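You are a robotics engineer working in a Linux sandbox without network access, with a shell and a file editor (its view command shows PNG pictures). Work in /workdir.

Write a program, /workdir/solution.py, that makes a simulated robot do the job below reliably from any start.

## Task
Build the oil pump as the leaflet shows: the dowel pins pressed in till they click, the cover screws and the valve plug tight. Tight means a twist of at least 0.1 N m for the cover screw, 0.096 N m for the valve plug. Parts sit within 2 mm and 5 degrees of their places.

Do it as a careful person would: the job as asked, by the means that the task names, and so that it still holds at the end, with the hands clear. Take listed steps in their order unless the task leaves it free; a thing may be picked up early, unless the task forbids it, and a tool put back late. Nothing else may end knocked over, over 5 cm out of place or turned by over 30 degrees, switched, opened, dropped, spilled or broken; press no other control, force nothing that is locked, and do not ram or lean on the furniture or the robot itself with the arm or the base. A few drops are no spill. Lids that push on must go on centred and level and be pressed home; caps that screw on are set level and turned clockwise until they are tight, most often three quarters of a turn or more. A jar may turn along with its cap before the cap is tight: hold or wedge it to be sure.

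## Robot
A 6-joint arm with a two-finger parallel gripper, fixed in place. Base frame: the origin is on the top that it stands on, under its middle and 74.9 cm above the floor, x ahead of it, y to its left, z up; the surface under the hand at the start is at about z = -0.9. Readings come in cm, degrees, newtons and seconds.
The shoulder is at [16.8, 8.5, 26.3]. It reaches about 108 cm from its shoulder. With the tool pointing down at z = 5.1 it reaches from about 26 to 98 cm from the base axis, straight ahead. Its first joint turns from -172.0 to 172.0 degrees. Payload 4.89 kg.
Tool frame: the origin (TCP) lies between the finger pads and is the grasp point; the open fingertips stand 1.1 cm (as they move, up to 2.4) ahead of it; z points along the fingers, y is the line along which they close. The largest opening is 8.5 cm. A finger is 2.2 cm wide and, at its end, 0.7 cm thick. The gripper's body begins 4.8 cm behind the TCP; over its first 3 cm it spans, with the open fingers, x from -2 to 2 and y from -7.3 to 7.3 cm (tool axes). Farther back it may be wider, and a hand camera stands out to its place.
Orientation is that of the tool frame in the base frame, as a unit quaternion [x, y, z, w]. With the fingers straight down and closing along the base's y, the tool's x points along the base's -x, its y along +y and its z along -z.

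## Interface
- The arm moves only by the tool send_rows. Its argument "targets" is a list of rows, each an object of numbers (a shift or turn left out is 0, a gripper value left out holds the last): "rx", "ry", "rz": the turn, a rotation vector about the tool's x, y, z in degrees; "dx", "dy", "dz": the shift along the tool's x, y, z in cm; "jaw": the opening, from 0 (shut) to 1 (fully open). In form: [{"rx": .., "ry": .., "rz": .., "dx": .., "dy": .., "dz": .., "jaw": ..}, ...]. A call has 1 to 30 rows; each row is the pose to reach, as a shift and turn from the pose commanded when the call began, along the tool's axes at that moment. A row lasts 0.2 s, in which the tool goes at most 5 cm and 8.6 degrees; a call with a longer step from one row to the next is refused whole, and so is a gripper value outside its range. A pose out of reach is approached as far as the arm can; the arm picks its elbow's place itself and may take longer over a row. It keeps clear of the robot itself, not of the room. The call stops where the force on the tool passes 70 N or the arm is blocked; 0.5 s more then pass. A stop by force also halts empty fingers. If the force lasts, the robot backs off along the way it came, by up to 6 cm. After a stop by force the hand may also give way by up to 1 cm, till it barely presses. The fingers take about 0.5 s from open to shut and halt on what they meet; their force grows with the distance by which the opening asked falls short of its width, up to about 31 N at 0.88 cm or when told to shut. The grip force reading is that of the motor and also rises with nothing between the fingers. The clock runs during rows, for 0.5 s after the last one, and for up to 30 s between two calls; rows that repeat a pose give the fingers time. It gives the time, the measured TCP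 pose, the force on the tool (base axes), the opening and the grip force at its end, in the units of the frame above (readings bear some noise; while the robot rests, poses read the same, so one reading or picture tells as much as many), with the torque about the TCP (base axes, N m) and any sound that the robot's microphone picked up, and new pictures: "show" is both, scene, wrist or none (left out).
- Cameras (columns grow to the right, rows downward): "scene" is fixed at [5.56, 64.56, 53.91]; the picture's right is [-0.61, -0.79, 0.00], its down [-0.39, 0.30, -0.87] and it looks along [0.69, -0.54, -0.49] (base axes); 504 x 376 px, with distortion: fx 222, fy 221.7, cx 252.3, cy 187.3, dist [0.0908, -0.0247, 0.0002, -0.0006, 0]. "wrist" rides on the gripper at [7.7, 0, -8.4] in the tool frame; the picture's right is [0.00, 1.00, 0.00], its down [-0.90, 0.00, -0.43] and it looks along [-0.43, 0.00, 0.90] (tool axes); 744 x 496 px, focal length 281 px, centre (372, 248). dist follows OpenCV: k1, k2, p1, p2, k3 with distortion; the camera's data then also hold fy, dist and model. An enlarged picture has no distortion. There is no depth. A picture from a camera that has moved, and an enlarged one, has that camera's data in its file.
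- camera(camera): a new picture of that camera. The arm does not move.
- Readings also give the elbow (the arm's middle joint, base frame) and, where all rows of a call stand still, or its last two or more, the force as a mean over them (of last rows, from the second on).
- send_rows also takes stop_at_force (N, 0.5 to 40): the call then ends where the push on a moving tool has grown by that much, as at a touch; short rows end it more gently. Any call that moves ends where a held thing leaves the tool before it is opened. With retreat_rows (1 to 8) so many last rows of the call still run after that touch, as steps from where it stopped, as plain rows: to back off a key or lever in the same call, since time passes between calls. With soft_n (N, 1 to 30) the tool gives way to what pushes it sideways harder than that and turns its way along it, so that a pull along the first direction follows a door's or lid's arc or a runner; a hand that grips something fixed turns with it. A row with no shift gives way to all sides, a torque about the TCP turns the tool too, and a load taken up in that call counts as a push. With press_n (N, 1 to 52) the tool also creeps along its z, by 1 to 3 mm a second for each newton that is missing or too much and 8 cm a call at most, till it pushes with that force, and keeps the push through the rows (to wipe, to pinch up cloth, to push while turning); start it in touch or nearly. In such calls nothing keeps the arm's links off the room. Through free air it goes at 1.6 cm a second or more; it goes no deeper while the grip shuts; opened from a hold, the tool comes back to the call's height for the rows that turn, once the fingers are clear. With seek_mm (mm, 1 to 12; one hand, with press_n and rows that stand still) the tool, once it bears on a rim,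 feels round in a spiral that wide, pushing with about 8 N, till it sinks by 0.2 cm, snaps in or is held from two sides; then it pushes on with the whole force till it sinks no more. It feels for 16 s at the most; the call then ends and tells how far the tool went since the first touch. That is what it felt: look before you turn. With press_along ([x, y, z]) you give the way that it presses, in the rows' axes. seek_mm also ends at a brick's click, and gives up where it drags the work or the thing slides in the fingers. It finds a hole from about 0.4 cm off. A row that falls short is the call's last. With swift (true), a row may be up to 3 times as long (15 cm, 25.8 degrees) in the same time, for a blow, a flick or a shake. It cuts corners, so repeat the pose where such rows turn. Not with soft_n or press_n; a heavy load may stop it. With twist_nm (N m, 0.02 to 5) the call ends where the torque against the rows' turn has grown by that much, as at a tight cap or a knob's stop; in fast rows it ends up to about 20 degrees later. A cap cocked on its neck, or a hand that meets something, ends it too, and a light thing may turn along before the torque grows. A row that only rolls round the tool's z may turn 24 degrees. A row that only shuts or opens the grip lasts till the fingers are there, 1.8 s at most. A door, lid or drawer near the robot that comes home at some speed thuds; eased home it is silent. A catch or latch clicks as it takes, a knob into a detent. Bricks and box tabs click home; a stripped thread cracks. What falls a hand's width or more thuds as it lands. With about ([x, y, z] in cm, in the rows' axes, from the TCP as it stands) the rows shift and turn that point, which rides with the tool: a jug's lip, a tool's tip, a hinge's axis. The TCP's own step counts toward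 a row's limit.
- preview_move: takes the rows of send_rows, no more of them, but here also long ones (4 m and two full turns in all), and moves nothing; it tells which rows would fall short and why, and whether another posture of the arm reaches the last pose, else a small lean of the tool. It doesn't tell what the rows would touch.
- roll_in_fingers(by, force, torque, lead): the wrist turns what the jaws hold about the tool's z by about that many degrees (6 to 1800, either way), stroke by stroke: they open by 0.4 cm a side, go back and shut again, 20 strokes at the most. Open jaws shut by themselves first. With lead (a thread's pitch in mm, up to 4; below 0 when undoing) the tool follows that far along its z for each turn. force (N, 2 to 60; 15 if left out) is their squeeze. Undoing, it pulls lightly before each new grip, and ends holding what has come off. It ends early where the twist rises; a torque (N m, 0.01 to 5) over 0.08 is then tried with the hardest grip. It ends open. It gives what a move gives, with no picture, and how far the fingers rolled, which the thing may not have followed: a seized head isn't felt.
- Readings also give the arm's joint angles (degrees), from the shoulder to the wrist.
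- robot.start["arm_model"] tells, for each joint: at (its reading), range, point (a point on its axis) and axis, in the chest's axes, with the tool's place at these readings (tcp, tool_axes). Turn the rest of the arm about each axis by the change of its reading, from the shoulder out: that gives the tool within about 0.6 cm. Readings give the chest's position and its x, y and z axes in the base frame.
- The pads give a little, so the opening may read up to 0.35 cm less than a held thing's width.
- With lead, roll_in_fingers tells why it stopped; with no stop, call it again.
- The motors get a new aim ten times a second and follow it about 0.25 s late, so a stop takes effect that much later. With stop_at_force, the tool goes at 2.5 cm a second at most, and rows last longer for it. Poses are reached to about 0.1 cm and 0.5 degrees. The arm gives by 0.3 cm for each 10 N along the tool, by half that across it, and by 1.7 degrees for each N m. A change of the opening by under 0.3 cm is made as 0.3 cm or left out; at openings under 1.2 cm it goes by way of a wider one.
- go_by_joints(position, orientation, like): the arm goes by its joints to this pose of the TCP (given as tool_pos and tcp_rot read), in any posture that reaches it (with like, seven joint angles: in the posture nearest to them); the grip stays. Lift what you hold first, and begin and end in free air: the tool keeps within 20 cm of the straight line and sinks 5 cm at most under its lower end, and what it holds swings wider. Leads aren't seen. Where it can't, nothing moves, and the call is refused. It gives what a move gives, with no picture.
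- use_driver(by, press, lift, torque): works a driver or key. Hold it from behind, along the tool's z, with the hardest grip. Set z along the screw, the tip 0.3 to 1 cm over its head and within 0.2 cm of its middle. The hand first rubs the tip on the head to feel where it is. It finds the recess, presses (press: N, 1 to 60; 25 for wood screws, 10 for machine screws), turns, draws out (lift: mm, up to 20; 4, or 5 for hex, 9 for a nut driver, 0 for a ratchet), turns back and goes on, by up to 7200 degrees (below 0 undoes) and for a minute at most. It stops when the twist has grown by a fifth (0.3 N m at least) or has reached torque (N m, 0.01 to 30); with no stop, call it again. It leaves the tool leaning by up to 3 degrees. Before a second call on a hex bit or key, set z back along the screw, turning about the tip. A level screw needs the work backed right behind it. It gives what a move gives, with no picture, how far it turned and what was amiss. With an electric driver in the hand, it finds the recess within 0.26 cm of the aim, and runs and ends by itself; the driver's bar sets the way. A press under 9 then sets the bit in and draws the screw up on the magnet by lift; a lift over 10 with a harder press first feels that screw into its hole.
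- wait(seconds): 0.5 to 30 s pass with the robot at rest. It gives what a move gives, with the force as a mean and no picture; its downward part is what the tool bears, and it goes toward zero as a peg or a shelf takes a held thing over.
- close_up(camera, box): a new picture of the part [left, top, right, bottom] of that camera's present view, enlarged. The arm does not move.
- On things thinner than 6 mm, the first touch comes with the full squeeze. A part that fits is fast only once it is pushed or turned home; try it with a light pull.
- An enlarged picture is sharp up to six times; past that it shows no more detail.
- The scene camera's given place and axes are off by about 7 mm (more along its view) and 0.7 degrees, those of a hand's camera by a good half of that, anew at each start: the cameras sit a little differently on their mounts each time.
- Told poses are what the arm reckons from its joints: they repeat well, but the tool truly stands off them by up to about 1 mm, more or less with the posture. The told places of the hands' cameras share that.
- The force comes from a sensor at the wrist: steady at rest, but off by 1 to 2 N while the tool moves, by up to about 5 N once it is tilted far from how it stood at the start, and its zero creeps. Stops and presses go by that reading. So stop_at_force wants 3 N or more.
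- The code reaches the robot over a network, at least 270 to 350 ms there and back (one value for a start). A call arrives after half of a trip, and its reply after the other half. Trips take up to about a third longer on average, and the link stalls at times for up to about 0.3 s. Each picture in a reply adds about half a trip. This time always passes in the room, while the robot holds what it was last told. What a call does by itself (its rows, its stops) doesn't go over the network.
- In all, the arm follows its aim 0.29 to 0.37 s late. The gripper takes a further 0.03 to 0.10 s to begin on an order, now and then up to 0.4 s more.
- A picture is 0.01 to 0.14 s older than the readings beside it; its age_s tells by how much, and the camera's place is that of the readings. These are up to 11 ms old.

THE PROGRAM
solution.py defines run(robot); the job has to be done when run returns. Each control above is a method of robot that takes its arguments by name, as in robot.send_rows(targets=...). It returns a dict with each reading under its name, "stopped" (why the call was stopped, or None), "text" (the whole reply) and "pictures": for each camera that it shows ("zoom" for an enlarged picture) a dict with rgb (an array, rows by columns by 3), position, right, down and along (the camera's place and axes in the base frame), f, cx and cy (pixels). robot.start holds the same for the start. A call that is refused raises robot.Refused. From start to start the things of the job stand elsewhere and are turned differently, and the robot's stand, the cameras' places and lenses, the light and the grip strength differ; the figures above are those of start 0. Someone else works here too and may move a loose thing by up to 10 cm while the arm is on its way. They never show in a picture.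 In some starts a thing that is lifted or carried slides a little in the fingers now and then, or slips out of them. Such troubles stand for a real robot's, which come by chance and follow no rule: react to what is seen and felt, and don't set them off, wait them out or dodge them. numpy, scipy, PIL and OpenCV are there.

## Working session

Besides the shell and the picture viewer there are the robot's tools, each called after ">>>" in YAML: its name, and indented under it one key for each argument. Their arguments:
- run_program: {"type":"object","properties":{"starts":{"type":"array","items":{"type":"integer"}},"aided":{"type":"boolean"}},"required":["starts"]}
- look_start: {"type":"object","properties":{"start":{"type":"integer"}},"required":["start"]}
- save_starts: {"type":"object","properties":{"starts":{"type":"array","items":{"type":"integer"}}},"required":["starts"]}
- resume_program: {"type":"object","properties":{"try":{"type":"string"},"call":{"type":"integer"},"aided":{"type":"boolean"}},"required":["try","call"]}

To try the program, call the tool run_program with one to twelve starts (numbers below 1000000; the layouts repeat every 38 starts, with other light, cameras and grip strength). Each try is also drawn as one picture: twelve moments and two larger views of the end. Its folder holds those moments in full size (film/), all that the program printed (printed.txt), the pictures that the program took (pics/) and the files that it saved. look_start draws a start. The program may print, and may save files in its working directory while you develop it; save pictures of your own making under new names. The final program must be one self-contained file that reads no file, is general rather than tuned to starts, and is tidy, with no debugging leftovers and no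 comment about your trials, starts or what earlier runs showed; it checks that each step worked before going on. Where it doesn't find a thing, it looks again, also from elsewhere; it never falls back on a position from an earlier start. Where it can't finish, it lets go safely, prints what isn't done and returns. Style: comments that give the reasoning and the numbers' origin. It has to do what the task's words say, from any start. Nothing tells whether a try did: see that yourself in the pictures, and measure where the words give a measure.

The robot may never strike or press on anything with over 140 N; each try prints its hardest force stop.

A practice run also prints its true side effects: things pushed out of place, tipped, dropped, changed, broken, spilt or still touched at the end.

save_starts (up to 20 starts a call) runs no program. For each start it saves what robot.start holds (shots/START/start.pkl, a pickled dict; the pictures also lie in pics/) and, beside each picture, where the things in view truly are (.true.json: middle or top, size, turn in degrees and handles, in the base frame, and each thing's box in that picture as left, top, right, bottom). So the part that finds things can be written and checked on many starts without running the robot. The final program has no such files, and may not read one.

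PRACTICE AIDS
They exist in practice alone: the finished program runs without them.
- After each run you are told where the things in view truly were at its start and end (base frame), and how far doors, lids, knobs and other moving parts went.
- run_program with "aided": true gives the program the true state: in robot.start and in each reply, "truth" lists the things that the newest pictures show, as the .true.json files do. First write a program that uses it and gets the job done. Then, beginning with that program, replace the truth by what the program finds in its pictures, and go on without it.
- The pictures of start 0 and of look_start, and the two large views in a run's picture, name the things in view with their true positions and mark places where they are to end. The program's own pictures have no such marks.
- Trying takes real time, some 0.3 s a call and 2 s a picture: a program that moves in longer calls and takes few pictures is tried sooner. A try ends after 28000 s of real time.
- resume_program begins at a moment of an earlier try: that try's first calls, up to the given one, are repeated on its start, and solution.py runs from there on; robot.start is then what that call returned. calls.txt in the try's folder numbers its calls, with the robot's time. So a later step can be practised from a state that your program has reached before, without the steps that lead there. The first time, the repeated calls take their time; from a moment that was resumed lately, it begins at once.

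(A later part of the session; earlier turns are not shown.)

>>> run_program:
  starts: [75874,14059,69044,14064,23655,25563,75971,16626,43102,69346,53886,49839]

```text
start 75874: the program ran to its end; ended at 2135 s after 1067 calls; force stops 0; side effects: none; picture: runs/045_start75874/film.png
truly, at the start (base frame, cm): outer rotor middle [33.2, -82.3, 3.4], turned 95.0 degrees; inner rotor middle [36.9, -44.8, 1.9], turned -45.0 degrees; pump cover middle [19.6, -68.9, 0.8], turned -75.0 degrees; relief plunger middle [54.3, -51.1, 0.3], turned -177.0 degrees; relief spring middle [53.4, -58.8, 0.4], turned 113.0 degrees; dowel pin middle [29.3, -55.6, -0.3], turned 104.0 degrees; dowel pin middle [49.3, -55.5, -0.3], turned -124.0 degrees; cover screw middle [49.1, -61.3, -0.3], turned 94.0 degrees; cover screw middle [25.0, -31.4, -0.3], turned -178.0 degrees; cover screw middle [20.3, -58.9, -0.3], turned 75.0 degrees; valve plug middle [56.8, -36.9, 0.4], turned 97.0 degrees; leaflet middle [0.0, -54.4, 12.6], turned 87.0 degrees; stubby screwdriver middle [23.6, -39.8, 4.9], turned -141.0 degrees; screwdriver stand middle [23.9, -39.6, 1.4], turned 124.0 degrees; rotor block middle [34.1, -78.6, 0.8], turned 75.0 degrees; screw block middle [42.0, -34.0, 0.2], turned 84.0 degrees
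truly, at the end (base frame, cm): pump cover middle [37.9, -59.1, 6.8], turned 85.0 degrees; dowel pin middle [36.7, -62.2, 5.5], turned -86.0 degrees; dowel pin middle [37.3, -55.7, 5.5], turned 108.0 degrees; cover screw middle [41.0, -56.2, 5.3], turned 89.0 degrees; cover screw middle [34.8, -58.7, 5.3], turned 138.0 degrees; cover screw middle [40.4, -62.4, 5.3], turned -82.0 degrees; valve plug middle [39.3, -51.0, 6.4], turned 84.0 degrees; stubby screwdriver middle [23.7, -39.7, 4.9], turned -147.0 degrees; rotor block middle [34.1, -78.6, 0.8], turned 75.0 degrees; screw block middle [42.0, -34.0, 0.2], turned 84.0 degrees; screwdriver stand middle [23.9, -39.5, 1.4], turned 124.0 degrees
setting cover screw 3: a move ended early: stopped in row 5: the held thing left the tool; the commanded pose is now the measured one
the relief spring: a move ended early: stopped in row 3: the held thing left the tool; the commanded pose is now the measured one
The pump is built.

start 14059: the program ran to its end; ended at 1992 s after 926 calls; force stops 0; side effects: none; picture: runs/045_start14059/film.png
truly, at the start (base frame, cm): outer rotor middle [44.6, -77.7, 3.5], turned 106.0 degrees; inner rotor middle [55.0, -54.9, 0.6], turned -52.0 degrees; pump cover middle [26.8, -60.6, 0.9], turned 99.0 degrees; relief spring middle [30.9, -26.5, 0.5], turned 176.0 degrees; dowel pin middle [43.5, -46.4, 0.6], turned 26.0 degrees; dowel pin middle [49.2, -14.2, -0.2], turned 46.0 degrees; cover screw middle [55.7, -22.8, -0.2], turned 11.0 degrees; cover screw middle [38.6, -48.6, 0.2], turned 130.0 degrees; cover screw middle [67.1, -25.5, -0.2], turned 103.0 degrees; valve plug middle [36.5, -24.3, 0.5], turned -44.0 degrees; stubby screwdriver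 middle [30.3, -35.6, 5.0], turned -175.0 degrees; screwdriver stand middle [30.7, -35.5, 1.5], turned 90.0 degrees; leaflet middle [7.3, -63.4, 12.7], turned 80.0 degrees; screw block middle [46.2, -28.0, 0.3], turned 91.0 degrees; rotor block middle [44.9, -73.9, 0.9], turned 86.0 degrees
truly, at the end (base frame, cm): pump cover middle [44.9, -53.4, 6.9], turned 91.0 degrees; dowel pin middle [43.9, -50.1, 5.6], turned -75.0 degrees; dowel pin middle [44.0, -56.6, 5.5], turned -125.0 degrees; cover screw middle [47.7, -56.4, 5.4], turned -162.0 degrees; cover screw middle [41.7, -53.4, 5.4], turned -174.0 degrees; cover screw middle [47.7, -50.2, 5.4], turned -1.0 degrees; valve plug middle [45.4, -45.2, 6.5], turned -29.0 degrees; stubby screwdriver middle [30.3, -35.6, 5.0], turned 179.0 degrees; screw block middle [46.2, -28.0, 0.3], turned 91.0 degrees; screwdriver stand middle [30.7, -35.5, 1.5], turned 90.0 degrees; rotor block middle [44.9, -73.9, 0.9], turned 86.0 degrees
dowel pin 1: the jaws did not close on the dowel pin
the relief plunger: the relief plunger is no longer seen in its place
The pump is built.

start 69044: the program ran to its end; ended at 1841 s after 910 calls; force stops 0; side effects: none; picture: runs/045_start69044/film.png
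truly, at the start (base frame, cm): outer rotor middle [82.0, -9.7, 3.7], turned 117.0 degrees; inner rotor middle [87.3, 0.2, 2.5], turned -50.0 degrees; pump cover middle [71.8, -25.0, 1.1], turned -19.0 degrees; relief plunger middle [36.2, -1.8, 0.7], turned 11.0 degrees; relief spring middle [68.6, 11.1, 0.7], turned 13.0 degrees; dowel pin middle [51.8, -13.8, 0.1], turned 49.0 degrees; dowel pin middle [60.5, -21.1, 0.1], turned 114.0 degrees; cover screw middle [32.4, -8.0, 0.1], turned -139.0 degrees; cover screw middle [68.2, 5.1, 0.1], turned 120.0 degrees; cover screw middle [54.6, 24.1, 0.1], turned -41.0 degrees; valve plug middle [63.5, 1.0, 1.5], turned 17.0 degrees; leaflet middle [38.9, -36.4, 12.9], turned 124.0 degrees; stubby screwdriver middle [43.4, -10.0, 5.3], turned -125.0 degrees; screwdriver stand middle [43.6, -9.7, 1.8], turned 141.0 degrees
truly, at the end (base frame, cm): pump cover middle [65.0, -9.5, 7.1], turned 134.0 degrees; dowel pin middle [66.7, -12.4, 5.9], turned -70.0 degrees; dowel pin middle [62.1, -7.7, 5.8], turned -175.0 degrees; cover screw middle [62.8, -11.7, 5.6], turned -91.0 degrees; cover screw middle [69.2, -9.7, 5.6], turned -90.0 degrees; cover screw middle [64.9, -5.3, 5.6], turned 64.0 degrees; valve plug middle [59.9, -3.2, 6.7], turned 14.0 degrees; rotor block middle [81.5, -5.9, 1.1], turned 97.0 degrees; stubby screwdriver middle [43.3, -9.9, 5.3], turned -125.0 degrees; screw block middle [48.6, 9.8, 0.5], turned 134.0 degrees; screwdriver stand middle [43.5, -9.6, 1.8], turned 141.0 degrees
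The pump is built.

start 14064: the program ran to its end; ended at 1967 s after 922 calls; force stops 0; side effects: none; picture: runs/045_start14064/film.png
truly, at the start (base frame, cm): outer rotor middle [75.2, -23.2, 3.1], turned 165.0 degrees; inner rotor middle [74.7, -6.4, 1.9], turned -28.0 degrees; pump cover middle [65.6, -41.8, 0.5], turned 166.0 degrees; relief plunger middle [58.0, 0.5, 0.8], turned 114.0 degrees; relief spring middle [35.1, 6.3, 0.1], turned 114.0 degrees; dowel pin middle [79.4, -10.7, -0.6], turned 14.0 degrees; dowel pin middle [66.6, 10.7, -0.6], turned 175.0 degrees; cover screw middle [51.6, -13.9, -0.6], turned 175.0 degrees; cover screw middle [48.6, -15.7, -0.6], turned 153.0 degrees; cover screw middle [62.3, 2.5, -0.2], turned -62.0 degrees; valve plug middle [27.1, 24.1, 0.1], turned -30.0 degrees; stubby screwdriver middle [42.2, -8.2, 4.6], turned -151.0 degrees; rotor block middle [72.1, -21.0, 0.5], turned 145.0 degrees; screwdriver stand middle [42.5, -8.0, 1.1], turned 114.0 degrees; leaflet middle [33.7, -28.7, 12.3], turned 134.0 degrees
truly, at the end (base frame, cm): pump cover middle [60.8, -7.2, 6.5], turned 131.0 degrees; dowel pin middle [62.4, -10.2, 5.1], turned -61.0 degrees; dowel pin middle [58.1, -5.3, 5.1], turned 131.0 degrees; cover screw middle [58.5, -9.2, 5.0], turned -122.0 degrees; cover screw middle [65.0, -7.6, 5.0], turned -87.0 degrees; cover screw middle [61.0, -2.9, 5.0], turned -134.0 degrees; valve plug middle [56.0, -0.6, 6.1], turned -48.0 degrees; stubby screwdriver middle [42.8, -7.9, 4.6], turned 27.0 degrees; screwdriver stand middle [42.5, -8.0, 1.1], turned 114.0 degrees; rotor block middle [72.1, -21.0, 0.5], turned 145.0 degrees; screw block middle [45.5, 13.0, -0.1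], turned 131.0 degrees; leaflet middle [33.7, -28.7, 12.3], turned 134.0 degrees
setting cover screw 1: the cover screw is no longer seen in its place
The pump is built.

start 23655: the program ran to its end; ended at 2014 s after 913 calls; force stops 0; side effects: none; picture: runs/045_start23655/film.png
truly, at the start (base frame, cm): outer rotor middle [43.3, -6.2, 3.4], turned -58.0 degrees; inner rotor middle [41.8, -45.6, 2.2], turned -69.0 degrees; pump cover middle [57.0, -23.1, 0.7], turned -177.0 degrees; relief plunger middle [77.5, -54.7, 0.3], turned 135.0 degrees; relief spring middle [71.9, -49.2, 0.3], turned 32.0 degrees; dowel pin middle [45.6, -41.3, -0.3], turned 34.0 degrees; dowel pin middle [52.6, -41.4, 0.5], turned 105.0 degrees; cover screw middle [46.3, -49.3, -0.3], turned -21.0 degrees; cover screw middle [63.4, -33.1, -0.3], turned 53.0 degrees; cover screw middle [34.0, -50.0, -0.3], turned -100.0 degrees; valve plug middle [39.8, -54.3, 0.3], turned -19.0 degrees
truly, at the end (base frame, cm): pump cover middle [47.3, -30.6, 6.7], turned -50.0 degrees; dowel pin middle [50.0, -32.5, 5.4], turned -159.0 degrees; dowel pin middle [45.9, -27.5, 5.4], turned -105.0 degrees; cover screw middle [43.1, -30.0, 5.3], turned 139.0 degrees; cover screw middle [49.7, -28.5, 5.3], turned -35.0 degrees; cover screw middle [47.1, -34.8, 5.3], turned -125.0 degrees; valve plug middle [52.0, -37.2, 6.4], turned -110.0 degrees; screw block middle [62.2, -51.0, 0.1], turned -50.0 degrees; stubby screwdriver middle [71.4, -37.3, 4.9], turned 59.0 degrees; screwdriver stand middle [71.2, -37.6, 1.4], turned -35.0 degrees; rotor block middle [44.1, -9.9, 0.7], turned -78.0 degrees; leaflet middle [79.9, -19.0, 12.5], turned -45.0 degrees
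The pump is built.

start 25563: the program ran to its end; ended at 1990 s after 938 calls; force stops 0; side effects: none; picture: runs/045_start25563/film.png
truly, at the start (base frame, cm): outer rotor middle [81.5, -27.2, 3.2], turned 133.0 degrees; inner rotor middle [70.8, -38.5, 2.0], turned -39.0 degrees; pump cover middle [61.3, -28.5, 0.6], turned -78.0 degrees; relief plunger middle [60.0, -8.0, 1.0], turned -148.0 degrees; relief spring middle [53.3, 16.7, 0.2], turned -75.0 degrees; dowel pin middle [49.7, -13.6, -0.4], turned -118.0 degrees; cover screw middle [56.6, -1.0, 0.0], turned 91.0 degrees; cover screw middle [73.9, -3.9, -0.4], turned 47.0 degrees; cover screw middle [38.8, 5.1, -0.4], turned -40.0 degrees; valve plug middle [53.7, -15.9, 0.2], turned -51.0 degrees; leaflet middle [34.4, -32.5, 12.4], turned 146.0 degrees; stubby screwdriver middle [44.4, -4.8, 4.8], turned -132.0 degrees; screwdriver stand middle [44.6, -4.5, 1.3], turned 133.0 degrees
truly, at the end (base frame, cm): pump cover middle [64.5, -10.3, 6.6], turned 131.0 degrees; dowel pin middle [66.0, -13.4, 5.4], turned -111.0 degrees; dowel pin middle [61.7, -8.5, 5.3], turned 146.0 degrees; cover screw middle [62.2, -12.4, 5.2], turned 164.0 degrees; cover screw middle [64.6, -6.2, 5.2], turned 30.0 degrees; cover screw middle [68.7, -10.8, 5.2], turned -119.0 degrees; valve plug middle [59.7, -3.9, 6.2], turned -48.0 degrees; stubby screwdriver middle [44.4, -4.7, 4.8], turned -140.0 degrees; screwdriver stand middle [44.6, -4.4, 1.3], turned 133.0 degrees; screw block middle [49.1, 9.8, 0.0], turned 131.0 degrees; rotor block middle [80.0, -23.7, 0.6], turned 113.0 degrees
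dowel pin 1: the dowel pin is no longer seen in its place
The pump is built.

start 75971: the program ran to its end; ended at 2058 s after 988 calls; force stops 0; side effects: none; picture: runs/045_start75971/film.png
truly, at the start (base frame, cm): outer rotor middle [40.7, -77.9, 3.8], turned 88.0 degrees; inner rotor middle [46.2, -48.0, 2.6], turned 164.0 degrees; pump cover middle [25.3, -79.7, 1.1], turned 70.0 degrees; relief plunger middle [32.5, -49.5, 1.5], turned -59.0 degrees; dowel pin middle [46.7, -53.9, 0.1], turned 36.0 degrees; cover screw middle [35.4, -7.0, 0.1], turned 93.0 degrees; cover screw middle [48.9, -31.9, 0.1], turned -83.0 degrees; valve plug middle [54.1, -27.1, 0.7], turned 150.0 degrees; screw block middle [38.0, -28.7, 0.5], turned 87.0 degrees
truly, at the end (base frame, cm): pump cover middle [35.2, -54.0, 7.1], turned 87.0 degrees; dowel pin middle [34.5, -50.7, 5.8], turned 133.0 degrees; dowel pin middle [34.1, -57.2, 5.8], turned -123.0 degrees; cover screw middle [37.9, -57.2, 5.7], turned -124.0 degrees; cover screw middle [38.1, -50.9, 5.7], turned 17.0 degrees; cover screw middle [32.0, -53.8, 5.7], turned -121.0 degrees; valve plug middle [36.2, -45.9, 6.8], turned 86.0 degrees; stubby screwdriver middle [17.9, -35.5, 5.3], turned 172.0 degrees; rotor block middle [42.1, -74.4, 1.1], turned 68.0 degrees; screw block middle [38.0, -28.7, 0.5], turned 87.0 degrees; screwdriver stand middle [18.3, -35.6, 1.8], turned 71.0 degrees; leaflet middle [-2.0, -58.0, 12.9], turned 91.0 degrees
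the valve plug: a move ended early: stopped in row 5: the held thing left the tool; the commanded pose is now the measured one
the valve plug: a move ended early: stopped in row 7: the held thing left the tool; the commanded pose is now the measured one
The pump is built.

start 16626: the program ran to its end; ended at 2111 s after 994 calls; force stops 0; side effects: none; picture: runs/045_start16626/film.png
truly, at the start (base frame, cm): outer rotor middle [83.9, -23.8, 3.1], turned 148.0 degrees; inner rotor middle [67.3, -37.8, 1.9], turned 104.0 degrees; pump cover middle [63.5, -26.0, 0.5], turned -127.0 degrees; relief plunger middle [63.4, -2.6, -0.3], turned 141.0 degrees; relief spring middle [59.5, 5.8, 0.1], turned 10.0 degrees; dowel pin middle [57.7, 13.1, -0.6], turned 151.0 degrees; cover screw middle [62.7, 16.4, -0.6], turned 105.0 degrees; cover screw middle [33.8, 17.3, -0.6], turned -27.0 degrees; cover screw middle [51.5, -30.6, -0.6], turned 152.0 degrees; valve plug middle [60.2, -0.4, 0.1], turned 128.0 degrees; leaflet middle [43.9, -45.6, 12.3], turned 132.0 degrees; stubby screwdriver middle [42.2, -14.6, 4.7], turned -122.0 degrees; screwdriver stand middle [42.4, -14.2, 1.1], turned 143.0 degrees
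truly, at the end (base frame, cm): pump cover middle [60.9, -12.3, 6.5], turned 139.0 degrees; dowel pin middle [57.8, -10.9, 5.2], turned 138.0 degrees; dowel pin middle [62.7, -15.2, 5.1], turned -79.0 degrees; cover screw middle [65.0, -12.3, 5.0], turned 3.0 degrees; cover screw middle [60.4, -8.2, 5.0], turned -33.0 degrees; cover screw middle [58.7, -14.7, 5.0], turned 170.0 degrees; valve plug middle [55.2, -6.5, 6.1], turned -161.0 degrees; stubby screwdriver middle [42.1, -14.5, 4.7], turned -122.0 degrees; screwdriver stand middle [42.3, -14.2, 1.1], turned 143.0 degrees; screw block middle [43.0, 5.7, -0.1], turned 138.0 degrees; rotor block middle [81.6, -20.8, 0.5], turned 128.0 degrees
the valve plug: a move ended early: stopped in row 5: the held thing left the tool; the commanded pose is now the measured one
the valve plug: a move ended early: stopped in row 9: the held thing left the tool; the commanded pose is now the measured one
The pump is built.

start 43102: the program ran to its end; ended at 1990 s after 966 calls; force stops 0; side effects: none; picture: runs/045_start43102/film.png
truly, at the start (base frame, cm): outer rotor middle [86.6, -9.5, 3.9], turned 156.0 degrees; inner rotor middle [80.0, -21.6, 2.7], turned -130.0 degrees; pump cover middle [59.7, -14.6, 1.2], turned 129.0 degrees; relief plunger middle [58.0, 0.6, 1.6], turned -69.0 degrees; relief spring middle [53.9, -8.0, 0.8], turned -38.0 degrees; dowel pin middle [59.9, 21.4, 0.2], turned 82.0 degrees; cover screw middle [69.2, 14.7, 0.2], turned -47.0 degrees; cover screw middle [53.2, 36.7, 0.2], turned 80.0 degrees; cover screw middle [28.1, 21.2, 0.2], turned -146.0 degrees; valve plug middle [56.7, 25.7, 0.8], turned 55.0 degrees; leaflet middle [48.0, -34.7, 13.1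], turned 138.0 degrees; stubby screwdriver middle [39.2, 4.7, 5.4], turned -138.0 degrees; screwdriver stand middle [39.5, 4.9, 1.9], turned 127.0 degrees
truly, at the end (base frame, cm): pump cover middle [64.1, -0.8, 7.2], turned 140.0 degrees; dowel pin middle [65.9, -3.5, 6.0], turned -63.0 degrees; dowel pin middle [60.9, 0.7, 5.9], turned 142.0 degrees; cover screw middle [63.4, 3.4, 5.8], turned -144.0 degrees; cover screw middle [68.2, -0.6, 5.8], turned -13.0 degrees; cover screw middle [62.0, -3.2, 5.8], turned -158.0 degrees; valve plug middle [58.2, 4.9, 6.9], turned -160.0 degrees; stubby screwdriver middle [39.7, 5.2, 5.4], turned 45.0 degrees; rotor block middle [83.9, -6.9, 1.2], turned 136.0 degrees; screw block middle [45.6, 16.6, 0.6], turned 140.0 degrees; screwdriver stand middle [39.4, 4.9, 1.9], turned 127.0 degrees
setting cover screw 1: a move ended early: stopped in row 11: the held thing left the tool; the commanded pose is now the measured one
The pump is built.

start 69346: the program ran to its end; ended at 1913 s after 840 calls; force stops 0; side effects: none; picture: runs/045_start69346/film.png
truly, at the start (base frame, cm): outer rotor middle [66.1, 57.4, 3.4], turned 171.0 degrees; inner rotor middle [50.3, 69.9, 0.5], turned 68.0 degrees; pump cover middle [50.4, 25.3, 0.8], turned -99.0 degrees; relief plunger middle [19.1, 53.0, 0.3], turned 15.0 degrees; relief spring middle [10.4, 54.3, 0.4], turned -129.0 degrees; dowel pin middle [46.8, 34.5, -0.3], turned -122.0 degrees; cover screw middle [4.5, 54.9, -0.3], turned -179.0 degrees; cover screw middle [14.6, 56.4, -0.3], turned -176.0 degrees; valve plug middle [23.1, 51.1, 0.4], turned -16.0 degrees; leaflet middle [48.5, 4.1, 12.6], turned -171.0 degrees; stubby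 screwdriver middle [36.1, 23.7, 4.9], turned -81.0 degrees; screwdriver stand middle [36.1, 24.0, 1.4], turned -175.0 degrees
truly, at the end (base frame, cm): pump cover middle [46.4, 42.7, 6.8], turned -174.0 degrees; dowel pin middle [49.7, 42.1, 5.4], turned -42.0 degrees; dowel pin middle [43.2, 41.5, 5.4], turned -174.0 degrees; cover screw middle [46.7, 39.5, 5.3], turned -148.0 degrees; cover screw middle [43.0, 45.2, 5.3], turned 126.0 degrees; cover screw middle [49.2, 45.8, 5.3], turned 54.0 degrees; valve plug middle [38.3, 42.5, 6.4], turned 126.0 degrees; stubby screwdriver middle [36.1, 23.6, 4.9], turned -82.0 degrees; screw block middle [21.1, 41.8, 0.2], turned -174.0 degrees; rotor block middle [62.8, 59.2, 0.8], turned 151.0 degrees; screwdriver stand middle [36.0, 24.0, 1.4], turned -175.0 degrees
The pump is built.

start 53886: the program ran to its end; ended at 1915 s after 868 calls; force stops 0; side effects: none; picture: runs/045_start53886/film.png
truly, at the start (base frame, cm): outer rotor middle [32.3, -25.1, 3.6], turned 33.0 degrees; inner rotor middle [58.5, 3.5, 2.4], turned 35.0 degrees; pump cover middle [39.8, -7.7, 1.0], turned -112.0 degrees; relief plunger middle [62.8, -28.0, 0.5], turned -37.0 degrees; relief spring middle [62.9, -23.3, 0.6], turned -93.0 degrees; dowel pin middle [90.2, -22.2, -0.1], turned -133.0 degrees; cover screw middle [78.3, -0.8, -0.1], turned -36.0 degrees; cover screw middle [57.0, -23.2, -0.1], turned 138.0 degrees; rotor block middle [36.1, -24.2, 1.0], turned 13.0 degrees
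truly, at the end (base frame, cm): pump cover middle [55.8, -13.7, 7.0], turned 3.0 degrees; dowel pin middle [59.0, -12.6, 5.7], turned 15.0 degrees; dowel pin middle [52.5, -13.0, 5.6], turned 173.0 degrees; cover screw middle [55.6, -10.5, 5.5], turned -17.0 degrees; cover screw middle [59.1, -16.3, 5.5], turned -98.0 degrees; cover screw middle [52.8, -16.7, 5.5], turned -158.0 degrees; valve plug middle [63.9, -13.8, 6.6], turned -117.0 degrees; screw block middle [81.1, -13.8, 0.4], turned 3.0 degrees; screwdriver stand middle [69.7, 3.7, 1.6], turned 4.0 degrees; leaflet middle [62.9, 24.8, 12.8], turned 16.0 degrees; rotor block middle [36.1, -24.2, 1.0], turned 13.0 degrees
setting cover screw 2: the cover screw is no longer seen in its place
The pump is built.

start 49839: the program ran to its end; ended at 2088 s after 985 calls; force stops 0; side effects: none; picture: runs/045_start49839/film.png
truly, at the start (base frame, cm): outer rotor middle [77.1, -25.2, 3.4], turned 159.0 degrees; inner rotor middle [46.7, -12.5, 2.2], turned -11.0 degrees; pump cover middle [62.6, -30.2, 0.7], turned -121.0 degrees; relief plunger middle [60.3, 16.8, 0.3], turned -48.0 degrees; relief spring middle [57.4, 21.9, 0.3], turned 53.0 degrees; dowel pin middle [55.4, -17.5, -0.3], turned 164.0 degrees; dowel pin middle [60.7, 7.9, -0.3], turned 124.0 degrees; cover screw middle [78.0, -15.7, -0.3], turned -81.0 degrees; cover screw middle [35.6, 5.8, -0.3], turned 144.0 degrees; cover screw middle [25.3, 13.7, -0.3], turned 82.0 degrees; valve plug middle [73.0, -3.7, 0.3], turned 138.0 degrees; leaflet middle [36.7, -36.9, 12.6], turned 155.0 degrees; stubby screwdriver middle [39.7, -8.2, 4.9], turned -129.0 degrees; screwdriver stand middle [40.0, -8.0, 1.4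], turned 136.0 degrees; rotor block middle [74.2, -22.7, 0.7], turned 139.0 degrees
truly, at the end (base frame, cm): pump cover middle [60.4, -9.4, 6.7], turned 137.0 degrees; dowel pin middle [57.4, -7.8, 5.4], turned 74.0 degrees; dowel pin middle [62.1, -12.3, 5.4], turned -70.0 degrees; cover screw middle [60.0, -5.2, 5.3], turned 89.0 degrees; cover screw middle [64.5, -9.5, 5.3], turned 23.0 degrees; cover screw middle [58.2, -11.7, 5.3], turned 169.0 degrees; valve plug middle [54.9, -3.4, 6.4], turned 136.0 degrees; stubby screwdriver middle [39.6, -8.2, 4.9], turned -127.0 degrees; screwdriver stand middle [39.8, -7.9, 1.4], turned 136.0 degrees; rotor block middle [74.2, -22.7, 0.7], turned 139.0 degrees; screw block middle [43.2, 9.2, 0.1], turned 136.0 degrees; leaflet middle [36.7, -36.9, 12.6], turned 155.0 degrees
the relief spring: the relief spring is no longer seen in its place
The pump is built.
```

```bash
cd /workdir; ls resume.txt 2>/dev/null; for s in 75971 16626; do grep -A60 -m1 "STEP the valve plug" runs/045_start$s/log.txt | grep -v -E "preview|roll|mark" | cut -c1-175 | head -32; echo; done; grep -c CRASH runs/045*/log.txt | tr '\n' ' '
```

```text
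[782 1698] STEP the valve plug
[791 1709]  locate valve plug True 0.80 [ 27.66 -16.99  -4.96] t0.2 h121 y-57.2 moved 0.03
[793 1709]  grasp w1.9 open3.4 lean0 tilt0 cam0.0 tipmid [0.   0.   0.25]
[798 1725]    hover [-0.02 -0.04 -0.02] 0.88
[803 1733]    ! None stopped in row 5: the held thing left the tool; the commanded pose is now the measured one [] [ 24.64 -15.27   6.7 ] t179.7 h-99 y-57.7 F[1.0, 1.0, -1.1] 
[803 1733] SETBACK a move ended early: stopped in row 5: the held thing left the tool; the commanded pose is now the measured one 
[804 1734] STEP the valve plug
[813 1744]  locate valve plug False 0.04 [ 24.61 -15.23  -4.99] t0.3 h81 y-57.7 moved 0.00
[828 1762] sort_out (16, 16) ['valve plug']
[837 1773]  examine [ 17.7 -11.8  -4.9] [(0.71, 'valve plug')] [ 17.71 -11.82  -4.91] t92.8 h126 y26.2
[837 1773]   still missing []
[846 1783]  locate valve plug True 0.70 [ 17.71 -11.82  -4.91] t92.7 h126 y26.1 moved 0.00
[848 1783]  grasp w2.1 open3.6 lean75 tilt18 cam-0.3 tipmid [0.39 0.13 0.49]
[852 1796]    hover [-0.03 -0.03  0.  ] 0.88
[857 1805]    ! None stopped in row 7: the held thing left the tool; the commanded pose is now the measured one [] [15.45 -8.49  6.19] t164.7 h4 y109.8 F[0.3, 0.4, -1.8] Tz0.0
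[857 1805] SETBACK a move ended early: stopped in row 7: the held thing left the tool; the commanded pose is now the measured one 
[858 1807] STEP the valve plug
[867 1816]  locate valve plug False 0.04 [16.2  -8.98 -4.84] t79.8 h114 y38.9 moved 0.00
[882 1836] sort_out (16, 16) ['valve plug']
[891 1848]  examine [  8.  -10.7  -4.9] [(0.71, 'valve plug')] [  7.95 -10.68  -4.91] t100.5 h-154 y-46.8
[891 1848]   still missing []
[900 1858]  locate valve plug True 0.69 [  7.94 -10.7   -4.93] t100.6 h-155 y-47.1 moved 0.03
[902 1858]  grasp w2.1 open3.6 lean38 tilt63 cam0.9 tipmid [-0.14  0.08  0.01]
[906 1870]    hover [-0.04  0.02  0.03] 0.84
[913 1885]    in hand [-0.02  0.01 -0.06] [-1. -0.  0.] 0.70 2.2
[915 1890]    feel True [-0.02  0.    0.06] F[-0.8, -0.6, -2.6] Tz-0.01 o2.2 
[926 1903]  seated valve plug 0.81 [ 8.06 -0.    1.56] t0.3 h68 y-0.8
[930 1908]    hover [-0.01  0.01 -0.02] 0.89
[987 2056]  seated valve plug 0.83 [8.09 0.01 1.06] t0.3 h60 y59.2
[988 2058] END cpu 145 MB 483

[759 1692] STEP the valve plug
[768 1702]  locate valve plug True 0.74 [ 8.44 -7.88 -4.9 ] t92.5 h-90 y2.8 moved 0.05
[770 1702]  grasp w2.1 open3.6 lean30 tilt63 cam0.9 tipmid [-0.17  0.19 -0.23]
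[774 1713]    hover [ 0.02  0.03 -0.04] 0.84
[779 1722]    ! None stopped in row 5: the held thing left the tool; the commanded pose is now the measured one [] [ 8.69 -9.14  7.98] t119.1 h90 y88.9 F[-2.6, -0.7, 0.6] Tz0.
[779 1722] SETBACK a move ended early: stopped in row 5: the held thing left the tool; the commanded pose is now the measured one 
[780 1724] STEP the valve plug
[789 1735]  locate valve plug False 0.16 [ 8.69 -7.23 -4.87] t90.9 h-90 y0.4 moved 0.00
[804 1753] sort_out (16, 16) ['valve plug']
[813 1765]  examine [ 11.1 -10.8  -5.1] [(0.29, 'valve plug'), (0.59, 'valve plug')] [ 10.9  -10.83  -4.97] t180.0 h148 y32.3
[813 1765]   still missing []
[822 1776]  locate valve plug True 0.60 [ 10.89 -10.82  -5.03] t179.7 h-147 y32.5 moved 0.06
[824 1776]  grasp w2.1 open3.6 lean180 tilt0 cam0.0 tipmid [0.   0.   0.85]
[829 1793]    hover [-0.02  0.07  0.03] 0.67
[833 1799]    in hand [-0.04 -0.03  0.  ] [-0. -1.  0.] 0.60 2.29
[835 1804]    ! None stopped in row 9: the held thing left the tool; the commanded pose is now the measured one [] [ 14.25 -12.67   7.98] t161.7 h85 y156.1 F[-0.6, -0.9, -0.8]
[835 1804] SETBACK a move ended early: stopped in row 9: the held thing left the tool; the commanded pose is now the measured one 
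[836 1806] STEP the valve plug
[845 1816]  locate valve plug False 0.11 [ 14.31 -12.22  -4.73] t161.8 h83 y9.9 moved 0.00
[860 1836] sort_out (16, 16) ['valve plug']
[869 1849]  examine [ 28.6 -19.5  -5.2] [(0.27, 'valve plug'), (0.58, 'valve plug')] [ 28.72 -19.45  -5.03] t179.4 h-90 y11.3
[869 1849]   still missing []
[878 1860]  locate valve plug True 0.62 [ 28.7  -19.47  -5.  ] t179.9 h-178 y10.3 moved 0.05
[880 1860]  grasp w2.1 open3.6 lean180 tilt0 cam0.0 tipmid [0.   0.   0.85]
[884 1871]    hover [-0.03  0.02  0.01] 0.64
[888 1878]    in hand [-0.01  0.    0.  ] [ 0. -0.  0.] 0.61 2.29
[892 1894]    feel True [ 0.08 -0.05  0.47] F[-2.3, -0.1, 1.2] Tz0.26 o2.29 
[894 1897]  laid [ 21.28 -19.76  -4.62] t117.7 h117 y-63.8
[904 1910]  locate valve plug True 0.75 [ 21.15 -20.35  -4.92] t92.6 h124 y24.6 moved 0.68
[906 1910]  grasp w2.1 open3.6 lean30 tilt63 cam0.9 tipmid [-0.25 -0.03 -0.11]
[910 1924]    hover [-0.04 -0.04 -0.05] 0.83
[917 1938]    in hand [ 0.08 -0.07  0.04] [-2. -5. -4.] 0.69 1.93

runs/045_start14059/log.txt:0 runs/045_start14064/log.txt:0 runs/045_start16626/log.txt:0 runs/045_start23655/log.txt:0 runs/045_start25563/log.txt:0 runs/045_start43102/log.txt:0 runs/045_start49839/log.txt:0 runs/045_start53886/log.txt:0 runs/045_start69044/log.txt:0 runs/045_start69346/log.txt:0 runs/045_start75874/log.txt:0 runs/045_start75971/log.txt:0 
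```

```bash
cd /workdir && for f in runs/04[1235]*/log.txt; do awk -v f=$f '/ locate .* True/{l=$4" "$5} / grasp w/{g=$0} /SETBACK.*(left the tool|slipped)/{print substr(f,6,14), l, substr(g,index(g,"grasp"),90)}' $f; done; echo; cat runs/04[1235]*/log.txt | awk '/ locate .* True/{l=$4" "($5=="True"?"":$5)} / grasp w/{c[l" "$4]++} END{for(k in c) print k, c[k]}' | sort
```

```text
041_start405/l dowel pin grasp w0.77 open2.3 lean38 tilt52 cam0.8 tipmid [-0.58  0.   -0.11]
042_start392/l cover screw grasp w1.06 open2.6 lean75 tilt5 cam-0.1 tipmid [ 0.42 -0.    1.25]
042_start399/l cover screw grasp w1.06 open2.6 lean30 tilt51 cam0.8 tipmid [-0.51  0.    0.29]
043_start402/l dowel pin grasp w0.77 open2.3 lean90 tilt1 cam0.0 tipmid [0.29 0.   0.61]
043_start413/l screwdriver True grasp w3.2 open4.7 lean0 tilt0 cam-0.0 tipmid [0.  0.  1.4]
043_start416/l outer rotor grasp w5.0 open6.5 lean0 tilt0 cam-0.0 tipmid [0.   0.   0.21]
043_start416/l dowel pin grasp w0.77 open2.3 lean38 tilt50 cam0.8 tipmid [-0.58  0.   -0.11]
043_start447/l cover True grasp w2.8 open4.3 lean0 tilt0 cam0.0 tipmid [0.   0.   0.86]
045_start16626 valve plug grasp w2.1 open3.6 lean30 tilt63 cam0.9 tipmid [-0.17  0.19 -0.23]
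045_start16626 valve plug grasp w2.1 open3.6 lean180 tilt0 cam0.0 tipmid [0.   0.   0.85]
045_start43102 cover screw grasp w1.06 open2.6 lean30 tilt50 cam0.8 tipmid [-0.51  0.    0.29]
045_start75874 cover screw grasp w1.06 open2.6 lean75 tilt5 cam-0.1 tipmid [ 0.42 -0.    1.25]
045_start75874 relief spring grasp w1.18 open2.7 lean0 tilt1 cam-0.0 tipmid [0.   0.   0.16]
045_start75971 valve plug grasp w1.9 open3.4 lean0 tilt0 cam0.0 tipmid [0.   0.   0.25]
045_start75971 valve plug grasp w2.1 open3.6 lean75 tilt18 cam-0.3 tipmid [0.39 0.13 0.49]

cover  w2.8 57
cover screw w0.56 1
cover screw w1.06 146
cover screw w2.2 8
dowel pin w0.77 106
dowel pin w2.22 34
inner rotor w1.2 48
outer rotor w5.0 49
relief plunger w1.4 49
relief spring w1.18 47
screwdriver  w3.2 74
screwdriver  w3.4 1
valve plug w1.9 43
valve plug w2.1 6
```

```bash
cd /workdir && ls && ls runs | tail -5 && df -h . | tail -1 && cat mk.sh && wc -l src/*.py && ls resume.txt 2>&1
```

```text
dev
dump.py
exp
log.txt
mk.sh
mont.py
pics
runs
shots
showk.py
showp.py
solution.py
src
src_v1
src_v2
src_v3
src_v4
src_v5
start0
045_start53886
045_start69044
045_start69346
045_start75874
045_start75971
/dev/vda        252G  5.4G   76G   7% /
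cd /workdir; cat src/*.py $(for f in "$@"; do echo exp/$f.py; done) > solution.py; python3 -c "exec(open('solution.py').read())"
   153 src/00_head.py
   316 src/10_arm.py
   142 src/20_shapes.py
   255 src/30_vision.py
   272 src/40_things.py
   164 src/50_scout.py
   191 src/52_match.py
   297 src/55_survey.py
   278 src/60_grasp.py
   248 src/70_handle.py
   275 src/80_build.py
  2591 total
ls: cannot access 'resume.txt': No such file or directory
```

```bash
cd /workdir && cat src/60_grasp.py
```

```text
# ------------------------------------------------------------------------------------------------
# Choosing grasps
# ------------------------------------------------------------------------------------------------

LEANS = (0, 15, 30, 38, 45, 52, 62, 75, 90, 115, 140, 160, 180)  # between fingers and a part's axis
FLOOR_GAP = 0.07     # least gap under the fingertips at a grasp
RELEASE_SLACK = 0.8  # by how much the jaws open to let go
# Room left beside the fingers, by how much they open wider than the part, and the merit of that.
ROOMS = ((0.1, 0.55, 0.0), (0.25, 0.9, 1.2), (0.7, 1.5, 1.8))


@dataclass
class Seat:
    """Where a part is to be let go."""
    pose: np.ndarray
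    entry: float      # so far above that pose, the part is just outside its hole
    shortfall: float  # so far above that pose, it is deep enough to be let go
    mark: tuple       # (shape, pose) of edges nearby, by which a picture corrects the arm's error
    force: float = 4.0     # with which it is pushed in at the most
    in_line: bool = False  # whether the fingers must be in line with the part, to turn it


@dataclass
class Hold:
    thing: Thing
    width: float
    inner: np.ndarray  # the thing's pose in the tool frame
    opening: float     # with which the fingers come down round it


def opening_for(width, slack):
    """An opening under 1.2 cm is avoided, as the jaws would go there by way of a wider one."""
    return max(1.3, width + slack)


def inside_pad(tool, points, width):
    """How far points lie inside the outline of the pads."""
    x, _, z = carried(inverse(tool), points).T
    depth = fingertip(width) - z
    return np.minimum.reduce([PAD_WIDTH / 2 - np.abs(x), depth, PAD_LENGTH - depth])


@functools.lru_cache(maxsize=None)
def ways_to_hold(kind, grip):
    """Tool poses that close along y on a grip that runs along z, and the merit of each.

    A pad touches a round part along a line. The longer that line, the less the part can swivel;
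    and the pads must miss whatever bulges beyond the grip's width."""
    line = np.outer(np.linspace(grip.low, grip.high, 40), UP)
    span = grip.high - grip.low
    corners = kind.shape.corners
    profile = np.unique(np.c_[length(corners[:, :2]), corners[:, 2]].round(1), axis=0)
    bulges = [(share * np.sqrt(radius ** 2 - grip.width ** 2 / 4), 0, z) for radius, z in profile
              for share in np.linspace(-1, 1, 9) if radius > 0.6 * grip.width and not grip.by_ends]
    tools, merits = [], []
    for lean, side, beyond, z in itertools.product(LEANS, (1, -1), (0.29, 0.44, 0.7, PAD_WIDTH / 2),
                                                   np.arange(grip.low - 1, grip.high + 1, 0.12)):
        x = side * (PAD_WIDTH / 2 * abs(np.cos(np.radians(lean))) - beyond)
        tips = shift(x, 0, z) @ turn(Y, side * lean) @ turn(X, 180)
        tool = tips @ shift(z=-fingertip(grip.width))
        touch = span * np.clip(inside_pad(tool, line, grip.width) / 0.2, 0, 1).mean()
        firmness = min(1, touch / min(span, 0.8))
        if firmness > 0.35 and not (bulges and inside_pad(tool, bulges, grip.width).max() > -0.15):
            tools.append(tool)
            merits.append(2.5 * firmness + 0.5 * beyond - min(lean, 90) / 90)
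    return np.array(tools), np.array(merits)


def grip_frames(kind, grip):
    """The frames in a part along whose y the jaws can close on the grip."""
    if grip.by_ends:
        return np.array([turn(UP, spin) @ turn(Y, 90) @ turn(UP, side)
                         for spin in range(0, 360, 90) for side in (90, 270)])
    spins = np.subtract(grip.flats, 90) if grip.flats else range(0, 360, 6 if kind.period else 12)
    return np.array([turn(UP, spin) for spin in spins])


def comfort(tools):
    """From 0 at a joint's limit to 1 at 20 degrees from every limit."""
    joints = joints_for(tools)[..., None]
    return np.nan_to_num(np.abs(joints - JOINT_RANGES).min((-1, -2)) / 20).clip(0, 1)


def is_awkward(pose):
    """Whether a part lies so that the arm cannot well take it from its upper end."""
    yaw = heading(-axis_of(pose))
    tools = np.array([hand_down(place_of(pose), yaw + off, 55) for off in (-15, 15)])
    return abs(axis_of(pose)[2]) < 0.5 and comfort(tools).min() < 0.5


def ease_of_seating(tools, seat, terrain, width, coarse=False):
    """The merit of each tool pose at a seat: the fingers let the part go deep, the camera looks
    down on it, the joints have room. Minus infinity where it cannot be done."""
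    shut = [fingertips(width)]
    short = -terrain.clearance(tools, width + RELEASE_SLACK, shut, coarse).reshape(tools.shape[:-2])
    possible = (short <= seat.shortfall) & reachable(moved(tools, (seat.entry + 1.5) * UP))
    possible &= axis_of(tools)[..., 2] < -0.2
    downward = -2 * axis_of(tools)[..., 2] - 0.5 * axis_of(tools @ CAMERA)[..., 2]
    shallow = (short + 0.1).clip(0, 9) / (seat.shortfall + 0.1)
    return np.where(possible, 0.6 * comfort(tools) + downward - 1.5 * shallow, -np.inf)


def alike(tools, tool):
    """Which tool poses are turned less than 20 degrees from this one."""
    return (tools[..., :3, :3] * tool[:3, :3]).sum((-1, -2)) > 1 + 2 * np.cos(np.radians(20))


class Planner:
    """Chooses how to take a thing, among all grips, leans and turns about its axis."""

    def __init__(self, rover, thing):
        self.arm, self.bench, self.thing = rover.arm, rover.bench, thing
        self.terrains = [rover.bench.terrain(room, [thing]) for room, _, _ in ROOMS]
        self.bare = rover.bench.terrain(0, [thing])
        pose, corners = thing.pose, thing.corners()
        if not thing.kind.period:  # round: its frame is turned so that y is level
            axis = axis_of(pose)
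            pose = level(place_of(pose), heading(axis)) @ turn(Y, angle_between(axis, UP))
        # A thing rests on what is under it, so a small gap there is an error of measurement.
        gap = self.bare.gap(corners[corners[:, 2] < corners[:, 2].min() + 0.01])
        self.error = UP * (gap if abs(gap) < 0.25 else 0)
        flips = (0, 180) if thing.kind.flips else (0,)
        self.ends = [moved(pose, -self.error) @ turn(X, flip) for flip in flips]

    def can_reach(self, tool):
        way = sweep(self.arm.aim, tool)
        return way is not None and self.arm.would_reach(way)

    def room_at(self, tools, width, coarse=False):
        """For each tool pose the index of the widest of ROOMS that is free, or -1."""
        shut = [fingertips(width)]
        free = np.flatnonzero((axis_of(tools)[:, 2] < -0.45) & reachable(moved(tools, 3 * UP)))
        free = free[self.bare.gap(carried(tools[free], shut[0][[0, 1, -2, -1]])) > FLOOR_GAP]
        rooms = np.full(len(tools), -1)
        for terrain, (_, slack, _) in zip(self.terrains, ROOMS):
            opening = opening_for(width, slack)
            free = free[terrain.clearance(tools[free], opening, shut, coarse) > FLOOR_GAP]
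            rooms[free] += 1
        return rooms

    def best(self, grip, seat):
        """The (merit, tool pose, Hold) of the best grasp on a grip; if a seat is given, of the best
        that serves there too. The arrays run over the ends, the spins and the ways to hold."""
        kind = self.thing.kind
        holds, merits = ways_to_hold(kind, grip)
        if seat and seat.in_line:
            in_line = (axis_of(holds)[:, 2] < -0.999) & (np.abs(place_of(holds)[:, 0]) < 0.01)
            holds, merits = holds[in_line], merits[in_line]
        in_part = grip_frames(kind, grip)[:, None] @ holds
        tools = np.array(self.ends)[:, None, None] @ in_part
        merits = merits + 0.6 * comfort(tools) - axis_of(tools)[..., 2]
        for tried in self.thing.tried:
            merits -= alike(tools, tried)
        bonus = np.array([merit for _, _, merit in ROOMS] + [-np.inf])
        rooms = self.room_at(tools.reshape(-1, 4, 4), grip.width, True).reshape(merits.shape)
        alternatives = round(360 / kind.period) if kind.period else len(in_part)
        ease = np.zeros((1,) + in_part.shape[:2])
        if seat:  # the part's symmetry lets it be seated in several turns
            seated = (seat.pose @ in_part).reshape(alternatives, -1, len(holds), 4, 4)
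            ease = ease_of_seating(seated, seat, self.bare, grip.width, True)
        for _ in range(400):  # the likeliest is checked closely, till one keeps its promise
            total = merits + bonus[rooms] + np.tile(ease.max(0), (len(ease), 1))
            end, spin, way = choice = np.unravel_index(total.argmax(), total.shape)
            if np.isinf(total[choice]):
                break
            rooms[end, spin] = np.minimum(rooms[end, spin], self.room_at_some(
                tools[end, spin], total[end, spin] > total[choice] - 0.5, grip.width))
            turns = np.s_[:, spin % ease.shape[1], way]
            if seat:
                checked = ease_of_seating(seated[turns], seat, self.bare, grip.width)
                ease[turns] = np.minimum(ease[turns], checked)
            if merits[choice] + bonus[rooms[choice]] + ease[turns].max() < total[choice] - 0.1:
                continue
            if not self.can_reach(tools[choice]):
                merits[alike(tools, tools[choice])] = -np.inf
            elif seat and not self.can_reach(seated[turns][ease[turns].argmax()]):
                ease[alike(seated, seated[turns][ease[turns].argmax()])] = -np.inf
            else:
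                opening = opening_for(grip.width, ROOMS[rooms[choice]][1])
                hold = Hold(self.thing, grip.width, inverse(in_part[spin, way]), opening)
                return total[choice], moved(tools[choice], self.error), hold
        return None

    def room_at_some(self, tools, which, width):
        rooms = np.full(len(tools), len(ROOMS))
        rooms[which] = self.room_at(tools[which], width)
        return rooms

    def for_seat(self, seat):
        """The (tool pose, Hold) of a grasp that serves at the seat, if there is one."""
        grasps = (self.best(grip, seat) for grip in self.thing.kind.grips
                  if not grip.by_ends and (grip.flats or not seat.in_line))
        return next((grasp[1:] for grasp in grasps if grasp), None)

    def anyhow(self):
        """The (tool pose, Hold) of any firm grasp, to lay the thing down in a better place."""
        grasps = filter(None, (self.best(grip, None) for grip in self.thing.kind.grips))
        return max(grasps, key=lambda grasp: grasp[0], default=())[1:]

    def pinch(self, count=150000):
        """For a thing in a corner: a (tool pose, Hold) with the jaws up to 35 degrees askew, as the
        thing turns into line between them, and if need be with the pads' very corners. There are
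        too many such poses to list, so they are drawn at random, the extreme ones most often."""
        random, pose, grasps = np.random.default_rng(len(self.thing.tried)), self.ends[0], []
        terrains = [self.bench.terrain(room) for room in (0.1, 0.17, 0.3)]
        for grip, slack in itertools.product(self.thing.kind.grips, (0.55, 0.9, 1.4)):
            opening, shut = opening_for(grip.width, slack), [fingertips(grip.width)]
            tools = np.tile(np.eye(4), (count, 1, 1))
            angles = random.uniform((0, -64, 168), (360, 64, 192), (count, 3))
            tools[:, :3, :3] = Rotation.from_euler("ZYX", angles, degrees=True).as_matrix()
            skew = np.degrees(np.arcsin(np.abs(tools[:, :3, 1] @ axis_of(pose))))
            skew = 90 - skew if grip.by_ends else skew
            along, across = 2 * random.beta(0.3, 0.3, (2, count)) - 1
            bite = random.uniform(0.16, 0.5, count)  # how far inside the pads the held point is
            along = np.interp(along, (-1, 1), (grip.low, grip.high)) * (not grip.by_ends)
            on_pad = np.c_[across * (0.2 if grip.by_ends else PAD_WIDTH / 2 - bite),
                           random.uniform(-0.3, 0.3, count) * slack, fingertip(grip.width) - bite]
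            held = carried(pose, np.outer(along, UP))
            tools[:, :3, 3] = held - np.einsum("kij,kj->ki", tools[:, :3, :3], on_pad)
            merits = 4 * bite - skew / 50 - np.abs(angles[:, 2] - 180) / 30 + 0.5 * comfort(tools)
            free = np.flatnonzero((skew < 35) & reachable(moved(tools, 3 * UP)))
            free = free[self.bare.gap(carried(tools[free], shut[0])) > FLOOR_GAP]
            for k, terrain in enumerate(terrains):
                for coarse in True, False:
                    free = free[terrain.clearance(tools[free], opening, (), coarse) > FLOOR_GAP]
                    free = free[np.argsort(-merits[free])[:1000]]
                grasps += [(merits[i] + 0.4 * k, tools[i], grip.width, opening) for i in free[:3]]
        for _, tool, width, opening in sorted(grasps, key=lambda grasp: -grasp[0]):
            if self.can_reach(tool):
                hold = Hold(self.thing, width, inverse(tool) @ pose, opening)
                return moved(tool, self.error), hold
        return None

    def stroke(self):
        """For a thing in a corner: tool poses that set the shut fingertips on it and sweep them
        outward. They have no more friction on it than the ground has and cannot drag it. So a lying
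        thing is rolled, fast enough to roll on, and a standing one is tipped by its outer rim."""
        skin = np.vstack([np.vstack(np.linspace(*np.split(solid - self.error, 2), 8))
                          for solid in self.thing.solids()])
        middle, axis = skin.mean(0), axis_of(self.thing.pose)
        cells = np.moveaxis(np.mgrid[-100:101, -100:101, :1], 0, -1)[:, :, 0]
        heights = self.bare.height(middle + 0.1 * cells) - middle[2]
        rooms = sum(ndimage.distance_transform_edt(heights < z).clip(0, 30) for z in (0, 4))

        def room_after(by):
            room = rooms[tuple(np.rint((skin + by - middle)[:, :2] * 10 + 100).astype(int).T)]
            return room.mean() + room.min()

        if abs(axis[2]) > 0.9:
            yaws, leans, overlaps = range(0, 360, 15), (7, 11), (-0.1,)
            height = np.ptp(skin[:, 2])
            sweeps = [[height * (axis_of(turn(Y, tilt)) - UP) for tilt in range(0, end, 8)]
                      for end in (60, 45)]
        else:
            yaws = heading(axis) + np.array([90, 270])
            leans, overlaps = (0, 4, 8, 14), (0.25, 0.4, 0.7, 1.1)
            sweeps = [[0 * X, far * X] for far in (2.5, 1.6, 0.8)]
        gains = {yaw: room_after(polar(1, yaw)) - room_after(0) for yaw in yaws}
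        strokes = []
        for yaw, skew, side, lean, overlap, aside in itertools.product(
                [yaw for yaw in yaws if gains[yaw] > 0], (0, -15, 15), (1, -1), leans, overlaps,
                (0, -0.4, 0.4, -0.8, 0.8)):
            tool = hand_down(middle, yaw + skew + 180 * (side < 0), -side * lean)
            tool = tool @ shift(side * (PAD_WIDTH / 2 - overlap), aside)
            x, y, z = carried(inverse(tool), skin).T
            under = (np.abs(x) < PAD_WIDTH / 2) & (np.abs(y) < 0.5)
            if not under.any() or z[under].min() > z.min() + 0.2:
                continue
            tool = tool @ shift(z=z[under].min() - fingertip(0))
            merit = (1 - lean / 18) * (1 - abs(skew) / 50) * (1 - abs(aside) / 2) * (overlap + 0.3)
            for ways in sweeps:
                path = np.array([moved(tool, way) for way in carried(turn(UP, yaw), ways)])
                if self.terrains[0].clearance(path, 0).min() > 0.25:
                    merit *= gains[yaw] * (1 + comfort(tool)) * length(ways[-1])
                    strokes.append((merit, path))
                    break
        strokes.sort(key=lambda stroke: -stroke[0])
        return next((list(path) for _, path in strokes[:20] if self.can_reach(path[0])), None)
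```

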